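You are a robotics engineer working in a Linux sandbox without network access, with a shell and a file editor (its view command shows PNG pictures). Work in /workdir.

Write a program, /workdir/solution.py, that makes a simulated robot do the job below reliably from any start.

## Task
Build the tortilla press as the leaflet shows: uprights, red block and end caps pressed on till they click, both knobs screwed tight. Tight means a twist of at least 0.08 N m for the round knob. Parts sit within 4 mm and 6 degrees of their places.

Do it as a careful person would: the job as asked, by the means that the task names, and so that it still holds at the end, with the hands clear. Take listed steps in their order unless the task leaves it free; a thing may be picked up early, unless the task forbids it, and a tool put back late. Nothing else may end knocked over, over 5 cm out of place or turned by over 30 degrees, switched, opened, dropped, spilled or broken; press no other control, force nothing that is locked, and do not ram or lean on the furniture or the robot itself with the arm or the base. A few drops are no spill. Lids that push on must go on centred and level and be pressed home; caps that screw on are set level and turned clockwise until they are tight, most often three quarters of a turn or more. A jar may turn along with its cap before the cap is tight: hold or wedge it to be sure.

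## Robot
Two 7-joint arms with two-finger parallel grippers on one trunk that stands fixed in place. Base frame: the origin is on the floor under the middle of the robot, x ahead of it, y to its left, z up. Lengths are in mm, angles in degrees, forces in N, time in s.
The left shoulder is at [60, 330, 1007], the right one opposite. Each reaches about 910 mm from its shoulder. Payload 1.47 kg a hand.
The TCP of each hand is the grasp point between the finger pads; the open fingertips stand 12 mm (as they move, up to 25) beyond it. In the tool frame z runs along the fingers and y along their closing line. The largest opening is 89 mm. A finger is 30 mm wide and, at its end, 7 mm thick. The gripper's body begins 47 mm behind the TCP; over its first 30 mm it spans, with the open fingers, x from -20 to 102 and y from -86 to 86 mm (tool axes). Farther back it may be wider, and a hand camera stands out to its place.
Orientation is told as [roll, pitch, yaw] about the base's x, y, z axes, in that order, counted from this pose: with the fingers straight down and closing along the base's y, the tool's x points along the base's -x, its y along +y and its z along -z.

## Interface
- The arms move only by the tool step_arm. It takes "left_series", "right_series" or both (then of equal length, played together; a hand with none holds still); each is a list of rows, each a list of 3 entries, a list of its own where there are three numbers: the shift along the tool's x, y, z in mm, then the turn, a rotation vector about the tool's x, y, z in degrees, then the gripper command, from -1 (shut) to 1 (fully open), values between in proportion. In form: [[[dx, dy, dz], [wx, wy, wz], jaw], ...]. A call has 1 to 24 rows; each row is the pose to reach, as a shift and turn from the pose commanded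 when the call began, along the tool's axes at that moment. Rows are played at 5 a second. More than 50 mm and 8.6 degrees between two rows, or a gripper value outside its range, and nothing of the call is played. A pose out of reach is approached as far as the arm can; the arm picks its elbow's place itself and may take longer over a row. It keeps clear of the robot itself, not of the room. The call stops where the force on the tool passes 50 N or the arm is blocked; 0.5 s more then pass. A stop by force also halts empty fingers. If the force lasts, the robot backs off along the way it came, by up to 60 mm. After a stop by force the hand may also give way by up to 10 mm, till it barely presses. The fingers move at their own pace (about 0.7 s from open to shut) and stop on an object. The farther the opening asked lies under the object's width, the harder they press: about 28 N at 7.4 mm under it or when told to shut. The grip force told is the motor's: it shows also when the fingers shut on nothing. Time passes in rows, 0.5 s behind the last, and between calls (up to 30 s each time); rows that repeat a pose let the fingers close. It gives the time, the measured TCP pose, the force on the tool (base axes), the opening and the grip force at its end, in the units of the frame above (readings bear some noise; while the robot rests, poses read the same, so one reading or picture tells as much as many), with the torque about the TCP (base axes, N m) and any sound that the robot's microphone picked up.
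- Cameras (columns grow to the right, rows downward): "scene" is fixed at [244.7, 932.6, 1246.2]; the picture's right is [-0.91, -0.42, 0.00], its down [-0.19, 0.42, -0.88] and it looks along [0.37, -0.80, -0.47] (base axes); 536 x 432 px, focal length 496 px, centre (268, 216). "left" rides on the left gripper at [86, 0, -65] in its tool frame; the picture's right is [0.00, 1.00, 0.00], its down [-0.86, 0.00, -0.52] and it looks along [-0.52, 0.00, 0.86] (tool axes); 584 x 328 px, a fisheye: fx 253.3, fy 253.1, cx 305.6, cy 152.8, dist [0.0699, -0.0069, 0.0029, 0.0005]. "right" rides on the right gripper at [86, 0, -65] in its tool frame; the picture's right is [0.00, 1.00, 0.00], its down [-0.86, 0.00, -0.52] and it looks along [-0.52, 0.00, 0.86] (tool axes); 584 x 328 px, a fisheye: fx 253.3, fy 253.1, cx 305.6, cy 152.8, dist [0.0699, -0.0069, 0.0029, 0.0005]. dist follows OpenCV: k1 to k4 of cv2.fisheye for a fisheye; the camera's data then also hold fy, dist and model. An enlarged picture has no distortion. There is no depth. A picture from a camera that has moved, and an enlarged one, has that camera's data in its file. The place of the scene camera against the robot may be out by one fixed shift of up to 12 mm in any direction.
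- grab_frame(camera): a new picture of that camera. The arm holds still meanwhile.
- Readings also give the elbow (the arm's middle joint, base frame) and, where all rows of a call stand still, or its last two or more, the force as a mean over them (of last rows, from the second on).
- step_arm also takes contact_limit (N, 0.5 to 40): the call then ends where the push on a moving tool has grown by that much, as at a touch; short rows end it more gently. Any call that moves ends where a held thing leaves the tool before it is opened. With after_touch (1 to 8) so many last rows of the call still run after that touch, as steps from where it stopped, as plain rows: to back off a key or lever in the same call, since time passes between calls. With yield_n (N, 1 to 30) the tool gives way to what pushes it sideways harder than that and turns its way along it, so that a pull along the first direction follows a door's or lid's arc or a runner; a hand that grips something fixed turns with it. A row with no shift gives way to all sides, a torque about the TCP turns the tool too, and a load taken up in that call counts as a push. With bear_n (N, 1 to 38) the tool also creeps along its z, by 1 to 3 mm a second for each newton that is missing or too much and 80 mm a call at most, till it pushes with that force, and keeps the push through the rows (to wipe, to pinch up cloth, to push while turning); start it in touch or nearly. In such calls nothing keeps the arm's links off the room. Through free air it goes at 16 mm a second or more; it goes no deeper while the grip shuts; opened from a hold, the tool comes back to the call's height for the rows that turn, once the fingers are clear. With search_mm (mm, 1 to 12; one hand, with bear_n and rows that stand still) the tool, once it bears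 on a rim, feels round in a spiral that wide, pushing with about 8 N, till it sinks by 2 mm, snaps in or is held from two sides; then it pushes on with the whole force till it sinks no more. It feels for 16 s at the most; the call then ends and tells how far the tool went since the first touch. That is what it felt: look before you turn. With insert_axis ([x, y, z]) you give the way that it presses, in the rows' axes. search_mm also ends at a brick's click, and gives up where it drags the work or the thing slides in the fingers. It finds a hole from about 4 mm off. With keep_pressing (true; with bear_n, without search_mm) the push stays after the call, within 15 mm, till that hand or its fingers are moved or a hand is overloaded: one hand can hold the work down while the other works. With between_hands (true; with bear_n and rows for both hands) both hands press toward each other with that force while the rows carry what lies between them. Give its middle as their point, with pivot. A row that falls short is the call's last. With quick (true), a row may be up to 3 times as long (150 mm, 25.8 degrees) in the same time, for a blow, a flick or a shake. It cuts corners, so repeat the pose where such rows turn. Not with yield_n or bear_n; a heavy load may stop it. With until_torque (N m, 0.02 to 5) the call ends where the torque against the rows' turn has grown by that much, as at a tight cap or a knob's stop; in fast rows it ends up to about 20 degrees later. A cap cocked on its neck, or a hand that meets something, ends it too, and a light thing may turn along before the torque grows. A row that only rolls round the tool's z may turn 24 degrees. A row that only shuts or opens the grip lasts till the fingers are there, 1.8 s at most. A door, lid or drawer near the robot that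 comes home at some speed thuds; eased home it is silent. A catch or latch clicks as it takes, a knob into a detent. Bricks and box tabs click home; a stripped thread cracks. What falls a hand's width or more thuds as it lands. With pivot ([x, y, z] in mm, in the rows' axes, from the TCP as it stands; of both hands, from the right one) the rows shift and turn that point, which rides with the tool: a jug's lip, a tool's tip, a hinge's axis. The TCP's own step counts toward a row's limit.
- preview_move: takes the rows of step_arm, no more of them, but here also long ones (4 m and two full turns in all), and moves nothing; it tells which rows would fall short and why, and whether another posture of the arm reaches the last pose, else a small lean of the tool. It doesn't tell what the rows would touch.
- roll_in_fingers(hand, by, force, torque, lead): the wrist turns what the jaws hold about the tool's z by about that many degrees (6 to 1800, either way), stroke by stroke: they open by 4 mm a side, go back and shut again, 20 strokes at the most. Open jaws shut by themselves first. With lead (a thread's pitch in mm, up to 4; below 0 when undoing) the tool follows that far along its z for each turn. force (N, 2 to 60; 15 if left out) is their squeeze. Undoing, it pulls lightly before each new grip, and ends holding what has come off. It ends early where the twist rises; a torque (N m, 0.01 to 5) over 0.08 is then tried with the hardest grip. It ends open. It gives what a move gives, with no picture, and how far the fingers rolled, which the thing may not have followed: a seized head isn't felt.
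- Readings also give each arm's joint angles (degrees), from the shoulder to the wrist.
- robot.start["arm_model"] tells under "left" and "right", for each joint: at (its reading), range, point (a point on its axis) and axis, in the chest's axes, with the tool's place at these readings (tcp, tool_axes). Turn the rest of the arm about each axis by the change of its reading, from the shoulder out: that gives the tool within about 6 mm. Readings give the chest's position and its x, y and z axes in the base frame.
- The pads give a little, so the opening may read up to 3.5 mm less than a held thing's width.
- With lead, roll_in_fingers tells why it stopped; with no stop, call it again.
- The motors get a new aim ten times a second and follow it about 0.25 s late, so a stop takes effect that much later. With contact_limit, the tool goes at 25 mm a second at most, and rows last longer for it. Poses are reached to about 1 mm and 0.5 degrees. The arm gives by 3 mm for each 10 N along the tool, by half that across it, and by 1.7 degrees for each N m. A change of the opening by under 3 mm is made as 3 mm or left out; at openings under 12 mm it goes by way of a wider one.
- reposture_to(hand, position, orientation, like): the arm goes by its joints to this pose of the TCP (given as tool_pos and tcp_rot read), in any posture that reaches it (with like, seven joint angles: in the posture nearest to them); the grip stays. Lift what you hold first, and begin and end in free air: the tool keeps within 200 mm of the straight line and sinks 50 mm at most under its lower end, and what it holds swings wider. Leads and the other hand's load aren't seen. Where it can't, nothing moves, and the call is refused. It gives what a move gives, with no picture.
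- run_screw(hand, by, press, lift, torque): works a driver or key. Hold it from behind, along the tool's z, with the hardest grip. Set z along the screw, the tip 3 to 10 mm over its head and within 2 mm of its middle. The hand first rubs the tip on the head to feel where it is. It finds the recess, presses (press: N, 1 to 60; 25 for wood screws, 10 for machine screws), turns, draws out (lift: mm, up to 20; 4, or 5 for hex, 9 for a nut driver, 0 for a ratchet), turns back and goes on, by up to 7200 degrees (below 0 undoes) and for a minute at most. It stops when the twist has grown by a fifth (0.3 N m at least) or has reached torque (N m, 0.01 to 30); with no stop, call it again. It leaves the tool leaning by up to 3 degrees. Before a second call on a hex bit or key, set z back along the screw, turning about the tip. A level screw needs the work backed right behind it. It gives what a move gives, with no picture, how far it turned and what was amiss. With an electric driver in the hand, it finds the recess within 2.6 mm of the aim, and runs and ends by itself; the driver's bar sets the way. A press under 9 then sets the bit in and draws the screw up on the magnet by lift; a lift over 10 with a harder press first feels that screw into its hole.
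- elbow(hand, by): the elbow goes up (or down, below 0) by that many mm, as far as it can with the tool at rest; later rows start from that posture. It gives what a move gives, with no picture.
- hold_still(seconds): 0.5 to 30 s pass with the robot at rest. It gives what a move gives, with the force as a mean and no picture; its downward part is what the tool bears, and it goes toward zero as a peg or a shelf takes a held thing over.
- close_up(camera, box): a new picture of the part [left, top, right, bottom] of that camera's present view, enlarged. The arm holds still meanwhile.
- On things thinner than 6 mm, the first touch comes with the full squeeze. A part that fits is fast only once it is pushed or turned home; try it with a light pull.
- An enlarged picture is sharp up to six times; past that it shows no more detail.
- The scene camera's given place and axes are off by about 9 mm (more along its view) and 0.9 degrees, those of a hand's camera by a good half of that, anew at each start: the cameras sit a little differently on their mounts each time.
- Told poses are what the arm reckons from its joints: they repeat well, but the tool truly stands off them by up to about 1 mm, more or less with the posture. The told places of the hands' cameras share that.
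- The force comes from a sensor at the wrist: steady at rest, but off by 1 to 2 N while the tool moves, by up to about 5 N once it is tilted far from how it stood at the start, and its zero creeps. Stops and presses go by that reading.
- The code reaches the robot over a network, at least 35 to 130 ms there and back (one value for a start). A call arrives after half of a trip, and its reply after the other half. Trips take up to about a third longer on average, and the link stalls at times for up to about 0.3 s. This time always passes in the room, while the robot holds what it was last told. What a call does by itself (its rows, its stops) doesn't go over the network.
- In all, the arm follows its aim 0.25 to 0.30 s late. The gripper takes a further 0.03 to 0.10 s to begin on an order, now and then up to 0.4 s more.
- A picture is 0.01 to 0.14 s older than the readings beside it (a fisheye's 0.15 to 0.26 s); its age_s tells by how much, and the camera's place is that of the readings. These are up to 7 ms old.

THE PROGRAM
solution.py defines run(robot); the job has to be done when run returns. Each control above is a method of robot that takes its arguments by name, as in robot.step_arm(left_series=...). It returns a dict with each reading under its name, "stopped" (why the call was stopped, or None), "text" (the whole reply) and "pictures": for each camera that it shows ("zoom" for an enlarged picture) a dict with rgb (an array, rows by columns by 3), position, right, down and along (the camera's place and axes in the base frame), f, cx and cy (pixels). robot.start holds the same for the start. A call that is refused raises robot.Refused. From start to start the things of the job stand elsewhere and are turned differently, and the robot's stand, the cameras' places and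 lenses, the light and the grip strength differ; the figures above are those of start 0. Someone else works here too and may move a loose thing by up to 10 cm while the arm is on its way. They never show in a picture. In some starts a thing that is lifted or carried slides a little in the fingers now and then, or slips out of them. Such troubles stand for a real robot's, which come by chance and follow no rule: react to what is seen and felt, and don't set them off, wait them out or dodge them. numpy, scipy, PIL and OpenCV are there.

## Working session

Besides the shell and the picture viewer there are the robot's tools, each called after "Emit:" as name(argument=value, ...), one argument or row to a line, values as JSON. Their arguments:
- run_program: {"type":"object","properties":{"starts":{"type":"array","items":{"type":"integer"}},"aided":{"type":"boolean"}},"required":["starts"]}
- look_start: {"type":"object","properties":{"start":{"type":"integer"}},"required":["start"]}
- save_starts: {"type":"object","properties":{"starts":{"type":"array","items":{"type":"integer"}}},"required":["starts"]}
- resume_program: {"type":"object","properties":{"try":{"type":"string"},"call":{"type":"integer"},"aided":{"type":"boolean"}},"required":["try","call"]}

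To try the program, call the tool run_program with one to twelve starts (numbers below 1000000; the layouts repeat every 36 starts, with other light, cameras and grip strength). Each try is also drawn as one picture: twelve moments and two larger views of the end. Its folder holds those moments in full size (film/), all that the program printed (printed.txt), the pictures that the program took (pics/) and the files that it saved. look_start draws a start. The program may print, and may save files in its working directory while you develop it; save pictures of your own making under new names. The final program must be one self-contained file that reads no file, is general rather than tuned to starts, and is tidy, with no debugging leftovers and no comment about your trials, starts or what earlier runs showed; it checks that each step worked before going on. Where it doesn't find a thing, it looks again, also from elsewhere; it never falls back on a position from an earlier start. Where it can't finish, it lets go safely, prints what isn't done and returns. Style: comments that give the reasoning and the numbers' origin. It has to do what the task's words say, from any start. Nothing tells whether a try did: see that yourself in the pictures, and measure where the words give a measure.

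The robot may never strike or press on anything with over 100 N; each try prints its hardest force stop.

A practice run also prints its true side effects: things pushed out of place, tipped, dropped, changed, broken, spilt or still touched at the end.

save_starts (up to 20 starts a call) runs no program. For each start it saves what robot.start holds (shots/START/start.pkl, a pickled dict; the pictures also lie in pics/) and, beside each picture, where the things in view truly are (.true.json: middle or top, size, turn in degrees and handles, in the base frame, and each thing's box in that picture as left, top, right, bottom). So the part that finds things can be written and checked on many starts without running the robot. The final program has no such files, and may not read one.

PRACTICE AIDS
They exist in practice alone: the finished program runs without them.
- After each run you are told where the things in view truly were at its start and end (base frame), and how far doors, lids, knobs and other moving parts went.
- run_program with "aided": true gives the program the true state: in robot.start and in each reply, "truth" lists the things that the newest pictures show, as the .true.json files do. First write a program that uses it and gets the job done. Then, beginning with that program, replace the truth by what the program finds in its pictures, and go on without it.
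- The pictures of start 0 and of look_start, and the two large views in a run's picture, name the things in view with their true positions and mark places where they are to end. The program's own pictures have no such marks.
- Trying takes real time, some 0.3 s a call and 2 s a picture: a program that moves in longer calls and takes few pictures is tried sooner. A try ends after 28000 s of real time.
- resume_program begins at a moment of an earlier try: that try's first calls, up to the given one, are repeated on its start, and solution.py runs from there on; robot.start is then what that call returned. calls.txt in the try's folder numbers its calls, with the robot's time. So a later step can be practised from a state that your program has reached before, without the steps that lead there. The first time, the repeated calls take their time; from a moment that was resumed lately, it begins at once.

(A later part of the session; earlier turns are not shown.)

```bash
cd /workdir; cat src/i_hands*
```

```text
# ----------------------------------------------------------------------------
# Looking about
# ----------------------------------------------------------------------------
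class Eyes:
    """Looks for things with the hands' cameras, and keeps the bench up to date."""

    def __init__(self, link, bench):
        self.link, self.bench, self.arms = link, bench, link.arms
        self.centre = None      # where the base was found; the kit is laid out round it
        # Of the present step: from where it has been watched, how often it has failed, and the clicks before it.
        self.watched, self.failures, self.clicks = [], 0, 0
        self.shoved = False     # whether the press may have moved since it was last measured

    @property
    def free(self):
        return [arm for arm in self.arms if not arm.held and not arm.busy]

    def go(self, arm, T, then=None):
        """Travels to T, with the other hand out of the way unless it is at work."""
        other = arm.other
        near = min(np.linalg.norm((other.pose - P)[:2, 3]) for P in (T, arm.pose, (T + arm.pose) / 2))
        if near < 420 and not other.busy:
            try:
                park(self.bench, other)
            except Trouble:     # this hand may be what is in its way
                park(self.bench, arm)
                park(self.bench, other)
        travel(self.bench, arm, T, then)

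    def viewpoint(self, arm, point, distance, bearing=None, slant=25):
        """A tool pose from which the camera sees a point from that far, slant degrees off the vertical,
        and if it can, from the given bearing; else from farther and lower. Returns its cost too."""
        best = (np.inf, None)
        for farther in (0, 60, 130, 210):
            options = []
            for twist, tilt in itertools.product(range(0, 360, 15), (-30, -15, 0, 15, 30)):
                # The camera sees from 5 to 42 degrees off the fingers' line, with the picture's middle at 31.
                R, wanted = turn(Z, twist) @ turn(Y, -tilt) @ DOWN, max(slant, min(slant + farther / 8, 55))
                slope = np.clip(wanted, tilt + 5, tilt + 42)
                eye = point + (distance + farther) * turn(Z, twist) @ turn(Y, -slope) @ Z
                cost = abs(slope - wanted) / 8 + ((slope - tilt - 25) / 20) ** 2
                cost += gap(pose(rotation=R), arm.pose)[1] / 180
                if bearing is not None:
                    cost += (wrap(twist + 180 - bearing) / 30) ** 2
                options.append((cost + farther / 20, pose(eye - R @ CAMERA_MOUNT[:3, 3], R)))
            tools = np.array([T for _, T in options])
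            costs = vec(*(cost for cost, _ in options)) + arm_cost(arm, tools)
            costs[self.bench.hand_room(arm, tools, FULL_OPENING) < 15] = np.inf
            best = min(best, (costs.min(), tools[costs.argmin()]), key=lambda option: option[0])
            if best[0] < 5 + farther / 20:
                break
        return best

    def look_from(self, arm, point, radius, distance, bearing=None, slant=25):
        cost, T = self.viewpoint(arm, point, distance, bearing, slant)
        if not np.isfinite(cost):
            raise Trouble(f"the {arm.side} camera cannot get a view")
        arm.asked_opening = FULL_OPENING
        self.go(arm, T)
        return arm.look(point, radius)

    def look_at(self, point, radius, distance, bearing=None, slant=25):
        """The same, with the free hand that is better placed."""
        def cost(arm):
            return self.viewpoint(arm, point, distance, bearing, slant)[0] + gap(arm.pose, pose(point))[0] / 250

        return self.look_from(min(self.free, key=cost), point, radius, distance, bearing, slant)

    def find_base(self):
        """Looks from where the hands stand, and if need be from other places at that height."""
        for shift in ((0, 0), (60, -120), (-40, 240), (100, -120)):
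            results = []
            for arm in self.arms:
                if any(shift):
                    arm.move(arm.within_reach(shifted(arm.pose, (shift[0], arm.sign * shift[1], 0))))
                results.append(base_in(arm.look(apply(arm.pose @ CAMERA_MOUNT, 300 * Z), 270)))
            quality, T = best_of(results)
            if quality > 0.55:
                base = Thing(BASE, pose(T[:3, 3], turn(Z, heading(T[:3, 0]))))
                base.seat, self.centre, self.bench.table = np.eye(4), T[:3, 3], T[2, 3] - BASE_HEIGHT
                self.bench.things.append(base)
                return
        raise Trouble("the base is nowhere to be seen")

    def calibrate(self, arm):
        """Finds how the camera truly sits on the hand, from views of the base with the hand turned and tilted.
        Returns the base's pose."""
        bench, middle = self.bench, self.bench.press[:3, 3]
        toward = heading(arm.shoulder - middle)
        views, near = [], []
        for distance, bearing, slant in ((320, 50, 20), (270, 70, 60), (300, 140, 25), (320, 215, 0)):
            views.append(self.look_from(arm, middle, 175, distance, toward + arm.sign * bearing, slant))
            if bearing < 90:    # facing away from the robot, the black fingers have something light behind them
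                near.append(arm.look(arm.pose[:3, 3], 68))
                near[-1].hands = []
        score, T, error = mount_from(views, near, bench.press)
        arm.mount_error = arm.mount_error @ error
        log("calibrate", arm.side, pp(T), score, np.round(difference(arm.mount_error, np.eye(4)), 2).tolist())  # DEBUG
        if score < 0.5:
            raise Trouble(f"the {arm.side} camera's pictures of the base do not agree")
        bench.press = T
        white = np.median([sample(view.blurred(3), view.project(T[None, None, :3, 3]))[0, 0] for view in views], 0)
        arm.white = white / white.mean()
        return T

    def scan(self, spots, slant=0):
        """A chart from pictures of these spots on the table, 480 mm wide each."""
        spots = np.array([(x, y, self.bench.table + 10) for x, y in spots])
        views = [self.look_at(spot, 240, 340, 0 if slant == 0 else 180, slant) for spot in spots]
        return Chart(views, spots.min(0) - 240, spots.max(0) + (330, 240, 0), self.bench.table + 20)

    def survey(self):
        """Finds the kit and what else stands about. The parts lie up to 530 mm to either side of the base."""
        ring = ((-70, 220), (-70, 440), (130, 440), (130, 220))
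        chart = self.scan([self.centre[:2] + (x, side * y) for side in (1, -1) for x, y in ring])
        find_furniture(self.bench, chart)
        for shape, count in KIT.items():
            search(self.bench, chart, shape, count, self.bench.table + vec(0, 5, 10))
        find_clutter(self.bench, chart)
        overlay("survey a", chart.views[:4], [(t.shape, t.T) for t in self.bench.things])  # DEBUG
        overlay("survey b", chart.views[4:], [(t.shape, t.T) for t in self.bench.things])  # DEBUG

    def floors(self, shape, near):
        """The heights that a part may lie on there: table, board, half on each, base, plate, and a seat close by."""
        on_press = np.linalg.norm(near[:2] - self.bench.press[:2, 3]) < 300
        heights = list(self.bench.table + vec(0, 5, 10, BASE_HEIGHT, BASE_HEIGHT + 14)[:5 if on_press else 3])
        for seat in SEATS[shape]:
            corners = apply(self.bench.press @ seat, shape.corners)
            if np.linalg.norm(corners.mean(0)[:2] - near[:2]) < shape.radius + 30:
                heights.append(corners[:, 2].min())
        return heights

    def inspect(self, thing):
        """Looks at a thing from near by, from as many sides as it takes to be sure how it lies."""
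        shape, views, quality = thing.shape, [], 0
        middle, reach = thing.middle, shape.radius + 30
        # What has left the fingers in the air has fallen, but near its seat it may hang on.
        if all(gap(self.bench.press @ seat, thing.T)[0] > reach for seat in SEATS[shape]):
            middle[2] = min(middle[2], self.bench.table + 60)
        for bearing in (215, 140, 285, 70, 0):
            views.append(self.look_at(middle, reach, 130 + 0.9 * shape.radius, bearing, 38))
            if len(views) < 2:
                continue
            chart = Chart(views, middle - reach, middle + reach, middle[2])
            results = [settle(self.bench, thing, thing.T, views)]
            results += candidates(self.bench, chart, thing, 1, self.floors(shape, middle))
            quality, T = best_of(results)
            told = any(telling(view, shape, T) for view in views)
            if (quality > SURE and told) or (quality < LIKELY and len(views) > 2):
                break
        log("inspect", shape.name, len(views), quality, pp(T), gap(T, thing.T))  # DEBUG
        overlay("inspect " + shape.name, views, [(shape, T)], 0.5)  # DEBUG
        if quality > LIKELY + 0.05:
            thing.T, thing.sure = T, True

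    def hunt(self, shape, near):
        """Searches for a missing part round a place, then all over the table from other places than before."""
        areas = [[near[:2] + (x, y) for x, y in ((-40, 70), (60, -70))]] if near is not None else []
        areas += [[self.centre[:2] + (x, y) for y in ys for x in (-110, 110)]
                  for ys in ((-110, 110), (330, 560), (-330, -560))]
        count = len(self.bench.every(shape))
        for slant, spots in itertools.product((0, 25), areas):
            with contextlib.suppress(Trouble):  # the first area may be out of the cameras' reach
                floors = self.floors(shape, np.mean(spots, 0))
                search(self.bench, self.scan(spots, slant), shape, KIT[shape] - count, floors)
            if len(self.bench.every(shape)) > count:
                return
        self.bench.phantoms.clear()
        raise Trouble(f"a {shape.name} is nowhere to be seen")

    def make_sure(self, shape):
        """Sees to it that all loose parts of a shape are known, and how they lie."""
        bench = self.bench
        for _ in range(8):
            doubtful = [thing for thing in bench.loose(shape) if not thing.sure]
            if doubtful:
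                self.inspect(doubtful[0])
                if not doubtful[0].sure:
                    bench.dismiss(doubtful[0])
                    self.hunt(shape, doubtful[0].middle)
            elif len(bench.every(shape)) < KIT[shape]:
                self.hunt(shape, None)
            else:
                return
        raise Trouble(f"a {shape.name} cannot be made out")

    def group(self, things, spread):
        """Mounted things as one body, in the press frame."""
        level = pose(self.bench.press[:3, 3], turn(Z, heading(self.bench.press[:3, 0])))
        members = [(thing.shape, thing.seat) for thing in things]
        return Body(members, level, spread, self.bench.screens(things, level[:3, 3]))

    def fit_press(self, views):
        """Measures where the press stands, as this camera sees it from here. Tells whether it was seen.
        A fit has a reach of about 5 mm, so a poor one is begun anew from places round about."""
        tries = []
        for x, y in sorted(itertools.product((0, -8, 8), repeat=2), key=np.linalg.norm):
            frame = self.group(self.bench.frame, (3, 3, 1.5, 0.2, 0.2, 1.5))
            frame.T = frame.start = frame.T @ pose((x, y, 0))
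            fit_all([frame], views, (6, 3, 1.5))
            tries.append((frame.score, frame.T))
            if frame.score > 0.6:
                break
        score, T = best_of(tries)
        log("  press", difference(T, self.bench.press), score, len(tries))  # DEBUG
        if score > 0.42:
            self.bench.press = T
        return score > 0.42

    def find_press(self):
        """Searches for the press round its last place, in case it has been moved."""
        bench = self.bench
        yaw, members = heading(bench.press[:3, 0]), [(thing.shape, thing.seat) for thing in bench.mounted]
        for slant, aside in ((0, 60), (25, 130)):
            chart = self.scan([bench.press[:2, 3] + (0, y) for y in (aside, -aside)], slant)
            guesses = chart.guesses(BASE, Z, [bench.table], 4, (yaw - 60, yaw + 60), members)
            fits = [fit(members, T, chart.views, (5, 5, 1, 0.2, 0.2, 3), (8, 4, 2))
                    for _, T in guesses + [(0, bench.press)]]
            score, T = best_of(fits)
            log("find press", score, difference(T, bench.press), [g[0] for g in guesses], [f[0] for f in fits])  # DEBUG
            overlay("find press", chart.views, [(s, T @ p) for s, p in members])  # DEBUG
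            if score > 0.45:
                bench.press = T
                return
        raise Trouble("the base is nowhere to be seen")


# ----------------------------------------------------------------------------
# Picking up, putting down and pressing
# ----------------------------------------------------------------------------
GIVE, SIDE_GIVE = 0.4, 0.15     # mm by which an arm gives for each N, along a push and across it
SUNK = 2.5              # a part that has sunk by this much from a rim is in its hole
ROLL_OPENING = 39.0     # between two strokes on a knob
# How a part may have slid on the 30 mm wide pads: mm along the tool's x and z, and degrees. A fit reaches about 5 mm.
NEAR_SLIDES = ((0, -7, 7), (0, 7), (0, -12, 12))
FAR_SLIDES = ((0, -10, 10), (0, -6, 6, -12, 12), (0, -9, 9, -18, 18))
KNOB_HOLD = 23.5        # the fingertips' height over a knob's foot; its head reaches from 19 to 32 mm


class Hands(Eyes):
    def grasp(self, plan):
        arm, thing = plan.arm, plan.thing
        back = pose((0, 0, -APPROACH))
        size = thing.shape.radius + 20
        # Two looks on the way in, a good 30 degrees apart, fix its place to some tenths of a mm.
        ready = thing.T @ plan.tool @ back
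        arm.asked_opening = FULL_OPENING
        aside = [arm.within_reach(shifted(ready @ pose((x, 0, -20)), 65 * Z)) for x in (-60, -30, 0)]
        room = np.minimum(self.bench.hand_room(arm, np.array(aside), FULL_OPENING), 20)
        self.go(arm, aside[np.argmax(room)], thing.T @ plan.tool)
        views = [arm.look(thing.middle, size)]
        arm.asked_opening = plan.opening
        travel(self.bench, arm, ready)
        views.append(arm.look(thing.middle, size))
        quality, T = judge(self.bench, thing, thing.T, views, (3, 3, 2, 3, 3, 3), (5, 2.5, 1.5))
        # Highlights on rounded edges feign a tilt of some degrees, so lying flat is given the benefit of the doubt.
        up = max(thing.shape.rests, key=lambda up: T[2, :3] @ up)
        if angle(T[:3, :3] @ up, Z) < 9:
            level = pose(np.r_[T[:2, 3], thing.T[2, 3]], aligning(T[:3, :3] @ up, Z) @ T[:3, :3])
            flat = judge(self.bench, thing, level, views, (2, 2, 0.3, 0.1, 0.1, 2), (4, 2.5, 1.5))
            log("  flat", flat[0], quality, difference(T, flat[1]))  # DEBUG
            quality, T = flat if flat[0] > quality - 0.04 else (quality, T)
        log("  pick fit", quality, difference(T, thing.T))  # DEBUG
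        overlay("pick " + thing.shape.name, views, [(thing.shape, T)], 0.6)  # DEBUG
< truncated lines 267-469 >
    def line_up(self, arm, hosts, seat, way, lean_limit, tip, radius):
        """Brings the held part to the start of its way in. Returns the tool's pose for the part at its seat."""
        frame, gripped = self.bench.press, arm.in_hand
        seat = seat @ self.best_twin(arm, Goal(frame @ seat, frame[:3, :3] @ way, lean_limit, tip))
        spot = apply(frame, apply(seat, tip) - way + 4 * unit(way))

        def tool(back=0):
            return frame @ shifted(seat, -back * way) @ inv(arm.in_hand)

        # It is first checked from 45 mm higher, where neither a slide nor a moved press does harm.
        above = arm.within_reach(shifted(tool(1), 45 * Z))
        self.go(arm, above, tool())
        if arm.pinned and not self.failures:    # it could hardly make up for what the cameras will find
            unwind(self.bench, arm, above)
            travel(self.bench, arm, above, tool())
        with self.watching(arm, hosts, tool(1), spot, radius) as watched:
            frame = self.compare(arm, hosts, spot + 25 * Z, radius + 25, gripped, watched)
            for _ in range(3):
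                before = tool()
                travel(self.bench, arm, tool(1), tool())
                frame = self.compare(arm, hosts, spot, radius, gripped, watched)
                if max(gap(tool(), before)) < 2:
                    break
        if gap(tool(), before)[0] > 5 + self.failures:
            raise Trouble(f"the pictures of the {arm.held.shape.name} do not agree")
        return tool()

    def advance(self, arm, tool, way, stops, limit, jolt=0):
        """Goes toward a tool pose along a unit vector, halting so many mm short of it, till the push has grown by
        limit, or by jolt more while it moves. The arm is off by about 0.5 mm anew after each move,
        so only half of each error is put right. Returns how many mm are left."""
        idle = arm.force
        for short in stops:
            error = difference(arm.pose, tool)
            error[:3] -= (error[:3] @ way) * way
            # While the tool moves, the sensor is off by up to 2 N.
            stopped = arm.move(nudged(shifted(tool, -short * way), error / 2), 1.2, contact_limit=max(limit + jolt, 3))
            log("   advance", short, inv(pose(rotation=self.bench.press[:3, :3]))[:3, :3] @ difference(arm.pose, tool)[:3], difference(arm.pose, tool)[3:], arm.force - idle, bool(stopped))  # DEBUG
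            if stopped or (idle - arm.force) @ way > limit:
                break
            if np.linalg.norm(np.cross(arm.pose[:3, 3] - tool[:3, 3], way)) > 3:
                raise Trouble(f"the {arm.side} arm cannot keep to its line")
        return (tool[:3, 3] - arm.pose[:3, 3]) @ way

    def feel_in(self, arm, way, width=3):
        """Gets a part off the rim on which it has landed. A steady push mostly does it; else it feels round
        for the hole, which may drag the press by some mm. Returns by how many mm it sank."""
        start = arm.pose
        for search in ({}, {"search_mm": width}):
            if (arm.pose - start)[:3, 3] @ way < SUNK:
                arm.stay(2, bear_n=9, insert_axis=(arm.pose[:3, :3].T @ way).tolist(), **search)
                log("   feel in", search, self.link.last["stopped"], difference(start, arm.pose), arm.force)  # DEBUG
                self.shoved |= bool(search)
                arm.check_hold()
        return (arm.pose - start)[:3, 3] @ way

    @contextlib.contextmanager
    def way_out(self, arm):
        """If what is done in here goes wrong, the hand goes back the way it came.
        A part that sticks is left where it is, or it would drag the press along."""
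        start, idle = arm.pose, arm.force
        try:
            yield
        except Trouble:
            self.ease({arm: idle})
            back = unit((start - arm.pose)[:3, 3])
            for T in line_poses(arm.pose, start, 9):
                arm.move(T, 4)
                if arm.held and (idle - arm.force) @ back > 3 + 5 * back[2]:
                    self.ease({arm: idle})
                    self.let_go(arm)
                    break
            raise

    def step(self, hands, shifts):
        """Shifts the hands together. The second row lets the forces settle."""
        self.link.call("step_arm", **{hand.side + "_series": hand.rows([shifted(hand.pose, shift)] * 2)
                                      for hand, shift in zip(hands, shifts)})

    def ease(self, idle):
        """Takes the load off the hands; idle holds the force that each reads when free.
        Two hands have to ease off together, or the one would shove the press."""
        for _ in range(8):
            forces = np.array([hand.force - free for hand, free in idle.items()])
            if np.linalg.norm(forces, axis=1).max() > 3:
                self.step(idle, 1.3 * SIDE_GIVE * forces)
                log("   ease", [hand.force - free for hand, free in idle.items()])  # DEBUG

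    def press_down(self, top):
        """Presses with shut fingertips on a point of the press, given in its frame, till there is a click."""
        bench = self.bench
        tools = np.array([bench.press @ pose(top + tip_reach(0) * Z, hand_rotation(twist)) for twist in (0, 180)])
        costs = [np.minimum(arm_cost(arm, tools), 99) + [max(gap(T, arm.pose)) / 100 for T in tools]
                 for arm in self.arms]
        a, k = np.unravel_index(np.argmin(costs), (2, 2))
        arm, tool = self.arms[a], tools[k]
        arm.asked_opening = 0
        self.go(arm, shifted(tool, 30 * Z), tool)
        idle = {arm: arm.force}
        with self.way_out(arm):
            left = self.advance(arm, tool, -Z, (14, -4), 4)
            # A click takes the last 1 to 2 mm. A part that is wedged higher up is rocked free, never forced:
            # as it gave way, the bent arm would shoot after it and strike hard.
            if 5 < left < MORTISE_DEPTH:
                left -= self.feel_in(arm, -Z, 7)
            if left < 5 and self.link.clicks == self.clicks:
                self.squeeze(-Z, idle)
        arm.shift(35 * Z)

    def pusher(self, arm, point, way):
        """Takes shut fingertips near a point, to push it along a level way. Returns the tool's pose at the touch."""
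        bench, tools, back = self.bench, [], pose((0, 0, -110))
        for twist, bearing, tilt in itertools.product(range(0, 360, 30), range(-75, 76, 15), (15, 25, 35, 45, 55)):
            R = hand_rotation(twist, tilt * np.cross(turn(Z, bearing) @ way, Z))
            ahead = R.T @ way
            # The tips are 30 x 14 mm. A corner of them touches, or the whole of an edge that lies square to the way.
            touch = np.r_[(15, 7) * np.tanh(6 * ahead[:2]), tip_reach(0)]
            depth = np.abs(ahead[:2]) @ (15, 7) - ahead[:2] @ touch[:2]
            tools.append(pose(point - R @ touch - depth * way, R))
        tools = np.array(tools)
        near = pose(-14 * way) @ tools
        apart = np.minimum(*(bench.hand_room(arm, stack, 0, bench.things) for stack in (tools, near @ back)))
        costs = arm_cost(arm, tools) + arm_cost(arm, near @ back) / 2 + 0.3 / np.maximum(tools[:, :3, 2] @ way, 0.01)
        costs += np.where((bench.hand_room(arm, near, 0) > 8) & (apart > 5), 50 / np.maximum(apart, 1), np.inf)
        arm.asked_opening = 0
        for k in np.argsort(costs)[:30:5]:
            log("  pusher", costs[k], pp(tools[k]), apart[k])  # DEBUG
            with contextlib.suppress(Trouble):
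                if np.isfinite(costs[k]):
                    # It comes along its fingers: straight above, the other arm's wrist may be in the way.
                    self.go(arm, near[k] @ back, tools[k])
                    travel(bench, arm, near[k])
                    return tools[k]
        raise Trouble(f"the {arm.side} hand cannot get there to push")

    @contextlib.contextmanager
    def backing(self, arm, point, way):
        """Meanwhile the other hand's fingertips hold a point of the press against this hand's push along a way.
        Gives the forces that the hands read when free."""
        other, arm.busy, self.shoved = arm.other, True, True
        tool = self.pusher(other, point, -way)
        idle = {arm: arm.force, other: other.force}
        try:
            self.advance(other, tool, -way, (7, -3), 2.5)
            yield idle
        finally:
            self.ease(idle)
            other.follow([shifted(other.pose, 14 * way) @ pose((0, 0, -back)) for back in (0, 40, 80)])
            arm.busy = False

    def squeeze(self, way, idle):
        """Pushes along a way in small steps till there is a click. idle: for the hand that pushes,
        and for one that holds against it, the force that it reads when free. Under load an arm strays aside,
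        which would cock the part and shove the press, so each step yields to the sideways force."""
        ways = np.array([way, -way][:len(idle)])
        for _ in range(26):
            forces = np.array([hand.force - free for hand, free in idle.items()])
            push, *holds = pushes = -(forces * ways).sum(1)
            log("   squeeze", forces, [hand.pose[:3, 3] for hand in idle], self.link.clicks - self.clicks)  # DEBUG
            if self.link.clicks > self.clicks or push > 40:      # push fits take up to about 35 N
                break
            # Holding with 2 N more keeps a pin's head on its upright.
            lengths = vec(1.5, *(np.clip(GIVE * (push + 2 - hold) + 1.5 * (push > 3), -2, 3) for hold in holds))
            self.step(idle, lengths[:, None] * ways + np.clip(SIDE_GIVE * (forces + pushes[:, None] * ways), -1.2, 1.2))
        self.ease(idle)

    def stroke(self, arm, knob, place):
        """The longest run of tool poses at a place, clockwise 3 degrees apart, in which the parted fingers have room.
        Between the lever and the post, the plate's knob leaves them about 40 degrees."""
        tools = np.array([pose(place, hand_rotation(twist)) for twist in range(720, 0, -3)])
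        free = (self.bench.hand_room(arm, tools, ROLL_OPENING + 2, [knob]) > 0) & (np.abs(arm.posture(tools)[1]) < 150)
        runs = [np.arange(k, k + np.argmin(np.r_[free[k:k + 57], False])) for k in range(120)]
        return tools[min(runs, key=lambda run: arm_cost(arm, tools[run]).max(initial=0) - len(run) / 4)]

    def screw(self, knob, floor, shift):
        """Screws a knob down to a floor, stroke by stroke, draws it aside by shift and tightens it once more.
        Its thread takes 6 turns of 1 mm. The twist is about twice the 0.08 N m that the task asks for."""
        def place():
            return np.r_[knob.T[:2, 3], floor + KNOB_HOLD + tip_reach(30)]

        strokes = {arm: self.stroke(arm, knob, place()) for arm in self.arms}
        arm = min(self.arms, key=lambda arm: arm_cost(arm, strokes[arm]).max(initial=0) - len(strokes[arm]) / 4)
        stroke = strokes[arm]
        log("  stroke", arm.side, len(stroke), [len(s) for s in strokes.values()])  # DEBUG
        if len(stroke) < 6:
            raise Trouble("there is no room to turn the knob")
        arm.asked_opening = ROLL_OPENING
        self.go(arm, shifted(stroke[0], 42 * Z), stroke[-1])
        views = [arm.look(knob.middle, 40)]
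        arm.move(shifted(stroke[0], 22 * Z))
        views.append(arm.look(knob.middle, 40))
        upright = pose(np.r_[knob.T[:2, 3], floor + 3])
        score, knob.T = fit(alone(KNOB), upright, views, (2, 2, 3, 0.3, 0.3, 0.1), (6, 3, 1.5))
        log("  knob", score, difference(knob.T, upright))  # DEBUG
        overlay("screw", views, [(KNOB, knob.T)], 0.6)  # DEBUG
        if score < 0.45:
            raise Trouble("the knob is not on its stud")
        stroke = pose(place() - stroke[0, :3, 3]) @ stroke
        height, by, rolled, stops = np.clip(knob.T[2, 3] - floor, 0, 6), 3 * (len(stroke) - 1), 0, 0
        try:
            while stops < 2:
                if rolled > 3400 or arm.move(shifted(stroke[0], max(height - rolled / 360, 0) * Z), 6, contact_limit=8):
                    raise Trouble("the knob does not get tight")
                if stops:
                    arm.grip(0)
                    self.nudge(arm, shifted(arm.pose, shift))
                    stroke, shift, arm.asked_opening = pose(shift) @ stroke, 0 * Z, ROLL_OPENING
                reply = self.link.call("roll_in_fingers", hand=arm.side, by=by, torque=0.15, lead=1)
                rolled += max(reply["fingers rolled"], 15)
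                stops = stops + 1 if "twist" in (reply["stopped"] or "") else 0
                log("   rolled", rolled, reply["stopped"], arm.force)  # DEBUG
        finally:
            arm.shift(45 * Z, 12)

    def nudge(self, arm, tool):
        """Makes a short move exactly; each try ends up to 0.7 mm off its aim."""
        for _ in range(4):
            if np.linalg.norm((arm.pose - tool)[:2, 3]) > 0.4:
                arm.move(tool, 1, contact_limit=12)
                log("   nudge", difference(arm.pose, tool), arm.force)  # DEBUG

    def measure(self, things, spot, radius, bearings):
        """Looks at the press from the given sides of it, and measures how it stands and how the things lie on it.
        Returns the views."""
        bench = self.bench
        for lost in (False, True):
            if lost:
                self.find_press()
            point, yaw = apply(bench.press, spot), heading(bench.press[:3, 0])
            views = [self.look_at(point, radius, 120 + radius, yaw + bearing, 30) for bearing in bearings]
            if self.fit_press(views):
                break
        bodies = [self.group(bench.frame, (1, 1, 1, 0.2, 0.2, 0.4))]
        for thing in things:    # each may have stayed, or swung about its hinge to anywhere within its play
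            hinge = pose(apply(thing.seat, HINGES[thing.shape]))
            yaws = [0, *(vec(-4, -2, 0, 2, 4) - heading(thing.seat[:3, 0]))]
            tries = [Body([(thing.shape, inv(hinge) @ thing.seat)], bench.press @ hinge @ pose(rotation=turn(Z, yaw)),
                          (2, 1.5, 0.7, 0.4, 0.5, 1.5), bench.screens([thing], thing.middle)) for yaw in yaws]
            fit_all(tries, views, (5, 2.5, 1.5))
            bodies.append(max(tries, key=lambda body: body.score))
        fit_all(bodies, views, (2.5, 1.2), each_shaky(views))
        overlay("measure", views, [(s, body.T @ p) for body in bodies for s, p in body.members])  # DEBUG
        for thing, body in zip(things, bodies[1:]):
            log("  measure", thing.shape.name, body.score, pp(inv(SEATS[thing.shape][0]) @ inv(bodies[0].T) @ body.T @ body.members[0][1]), bodies[0].score)  # DEBUG
            if body.score < 0.35:
                raise Trouble(f"the {thing.shape.name} is not where it was put")
            thing.seat = inv(bodies[0].T) @ body.T @ body.members[0][1]
        bench.press, self.shoved = bodies[0].T, False
        return views

    def recheck(self):
        if self.shoved:
            self.measure([], 0 * Z, 170, (-90,))
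```

```bash
cd /workdir; cmp solution.py dev/final_046.py && echo same; python3 -m py_compile solution.py && echo compiles; grep -c -E "DEBUG|open\(|pickle|truth" solution.py; ls runs | tail -12; d=$(ls -d runs/046* | head -1); ls $d | head -20; find runs/046* -maxdepth 2 -type f | grep -v -E "\.png$" | head -40; cat dev/ends.py | head -40
```

```text
same
compiles
0
045_start59
045_start75
045_start84
045_start88
046_start21087
046_start388844
046_start476203
046_start628895
046_start639570
046_start705272
046_start733365
046_start832469
calls.txt
film
film.png
pics
printed.txt
solution.py
runs/046_start21087/calls.txt
runs/046_start21087/solution.py
runs/046_start21087/printed.txt
runs/046_start21087/pics/1131_zoom.json
runs/046_start21087/pics/298_zoom.json
runs/046_start21087/pics/196_zoom.json
runs/046_start21087/pics/484_zoom.json
runs/046_start21087/pics/393_zoom.json
runs/046_start21087/pics/1490_zoom.json
runs/046_start21087/pics/588_zoom.json
runs/046_start21087/pics/770_zoom.json
runs/046_start21087/pics/414_zoom.json
runs/046_start21087/pics/769_zoom.json
runs/046_start21087/pics/178_zoom.json
runs/046_start21087/pics/1217_zoom.json
runs/046_start21087/pics/1127_zoom.json
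runs/046_start21087/pics/961_zoom.json
runs/046_start21087/pics/749_zoom.json
runs/046_start21087/pics/786_zoom.json
runs/046_start21087/pics/932_zoom.json
runs/046_start21087/pics/885_zoom.json
runs/046_start21087/pics/1495_zoom.json
runs/046_start21087/pics/593_zoom.json
runs/046_start21087/pics/173_zoom.json
runs/046_start21087/pics/1216_zoom.json
runs/046_start21087/pics/832_zoom.json
runs/046_start21087/pics/109_zoom.json
runs/046_start21087/pics/868_zoom.json
runs/046_start21087/pics/706_zoom.json
runs/046_start21087/pics/1469_zoom.json
runs/046_start21087/pics/206_zoom.json
runs/046_start21087/pics/081_zoom.json
runs/046_start21087/pics/1117_zoom.json
runs/046_start21087/pics/970_zoom.json
runs/046_start21087/pics/827_zoom.json
runs/046_start21087/pics/1044_zoom.json
runs/046_start21087/pics/415_zoom.json
runs/046_start21087/pics/764_zoom.json
runs/046_start21087/pics/375_zoom.json
runs/046_start21087/pics/253_zoom.json
"""stdin: one line a start: START then 14 x (x y z yaw) in the order of the reply (base plate lever lpin spin cheek cheek post post block cap cap knob knob)"""
import sys, numpy as np
N = dict(plate=[(-22.5,0,19)], lever=[(-7.5,0,76.7)], lpin=[(-105,-2,26.5)], spin=[(105,-2,71.2)], cheek=[(-105,32,12),(-105,-32,12)], post=[(105,25,34),(105,-25,34)],
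         block=[(-15,0,41.5)], cap=[(-105,50,26.5),(105,43,71.2)], knob=[(45,-53,30.5),(-117.5,0,100.2)])
order = "plate lever lpin spin cheek cheek post post block cap cap knob knob".split()
for line in sys.stdin:
    if not line.strip(): continue
    v = np.array(line.replace(",", " ").split(), float); s, v = int(v[0]), v[1:].reshape(14, 4)
    yaw = v[0, 3] + np.mean((v[5:9, 3] - v[0, 3] + 90) % 180 - 90) * 0.8
    c, n = np.cos(np.radians(yaw)), np.sin(np.radians(yaw)); out = []
    for name, (x, y, z, a) in zip(order, v[1:]):
        d = np.array([x, y, z]) - v[0, :3]; p = np.array([c*d[0] + n*d[1], -n*d[0] + c*d[1], d[2] - 17])
        e = min((p - q for q in N[name]), key=np.linalg.norm); period = 360 if name in ("plate", "lever") else 180
        out.append((np.linalg.norm(e), name, e.round(1).tolist(), 0 if name == "knob" else abs((a - yaw + period/2) % period - period/2)))
    out.sort(reverse=True)
    print(s, "worst:", "; ".join(f"{n} {d:.1f} {e}" for d, n, e, _ in out[:3]), f"| worst angle {max(o[3] for o in out):.1f}")
```

```bash
cd /workdir; for f in $(find runs/046* -name printed.txt); do echo "== $f"; cut -c1-170 $f | tail -14; done
```

```text
== runs/046_start21087/printed.txt
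the plate's knob: the knob does not go onto its stud
The press is built.
== runs/046_start388844/printed.txt
setting plate and lever straight: the knob is not on its stud
setting plate and lever straight: the knob is not on its stud
setting plate and lever straight: the knob is not on its stud
setting plate and lever straight: the knob is not on its stud
setting plate and lever straight: the knob is not on its stud
setting plate and lever straight: the knob is not on its stud
setting plate and lever straight: the knob is not on its stud
setting plate and lever straight: the knob is not on its stud
setting plate and lever straight: the knob is not on its stud
Not done: setting plate and lever straight
== runs/046_start476203/printed.txt
The press is built.
== runs/046_start628895/printed.txt
the plate's knob: the knob does not go onto its stud
the lever's knob: the knob slipped out of the fingers
The press is built.
== runs/046_start639570/printed.txt
Warning, at 1878 s: roll_in_fingers was stopped by force
The press is built.
== runs/046_start705272/printed.txt
The press is built.
== runs/046_start733365/printed.txt
the first cheek: the left hand finds no way to its place
the first cheek: the left hand finds no way to its place
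the first cheek: the left arm cannot get to its place
the plate's knob: the knob does not go onto its stud
the lever's knob: the knob is not on its stud
the lever's knob: a knob is nowhere to be seen
the lever's knob: a knob is nowhere to be seen
the lever's knob: a knob is nowhere to be seen
the lever's knob: a knob is nowhere to be seen
the lever's knob: a knob is nowhere to be seen
the lever's knob: the left camera cannot get a view
the lever's knob: the left camera cannot get a view
the lever's knob: the left camera cannot get a view
Not done: the lever's knob, setting plate and lever straight
== runs/046_start832469/printed.txt
the first post: the pictures of the post do not agree
the first post: the pictures of the post do not agree
the first post: the pictures of the post do not agree
the lever: the lever does not go between the uprights
The press is built.
```

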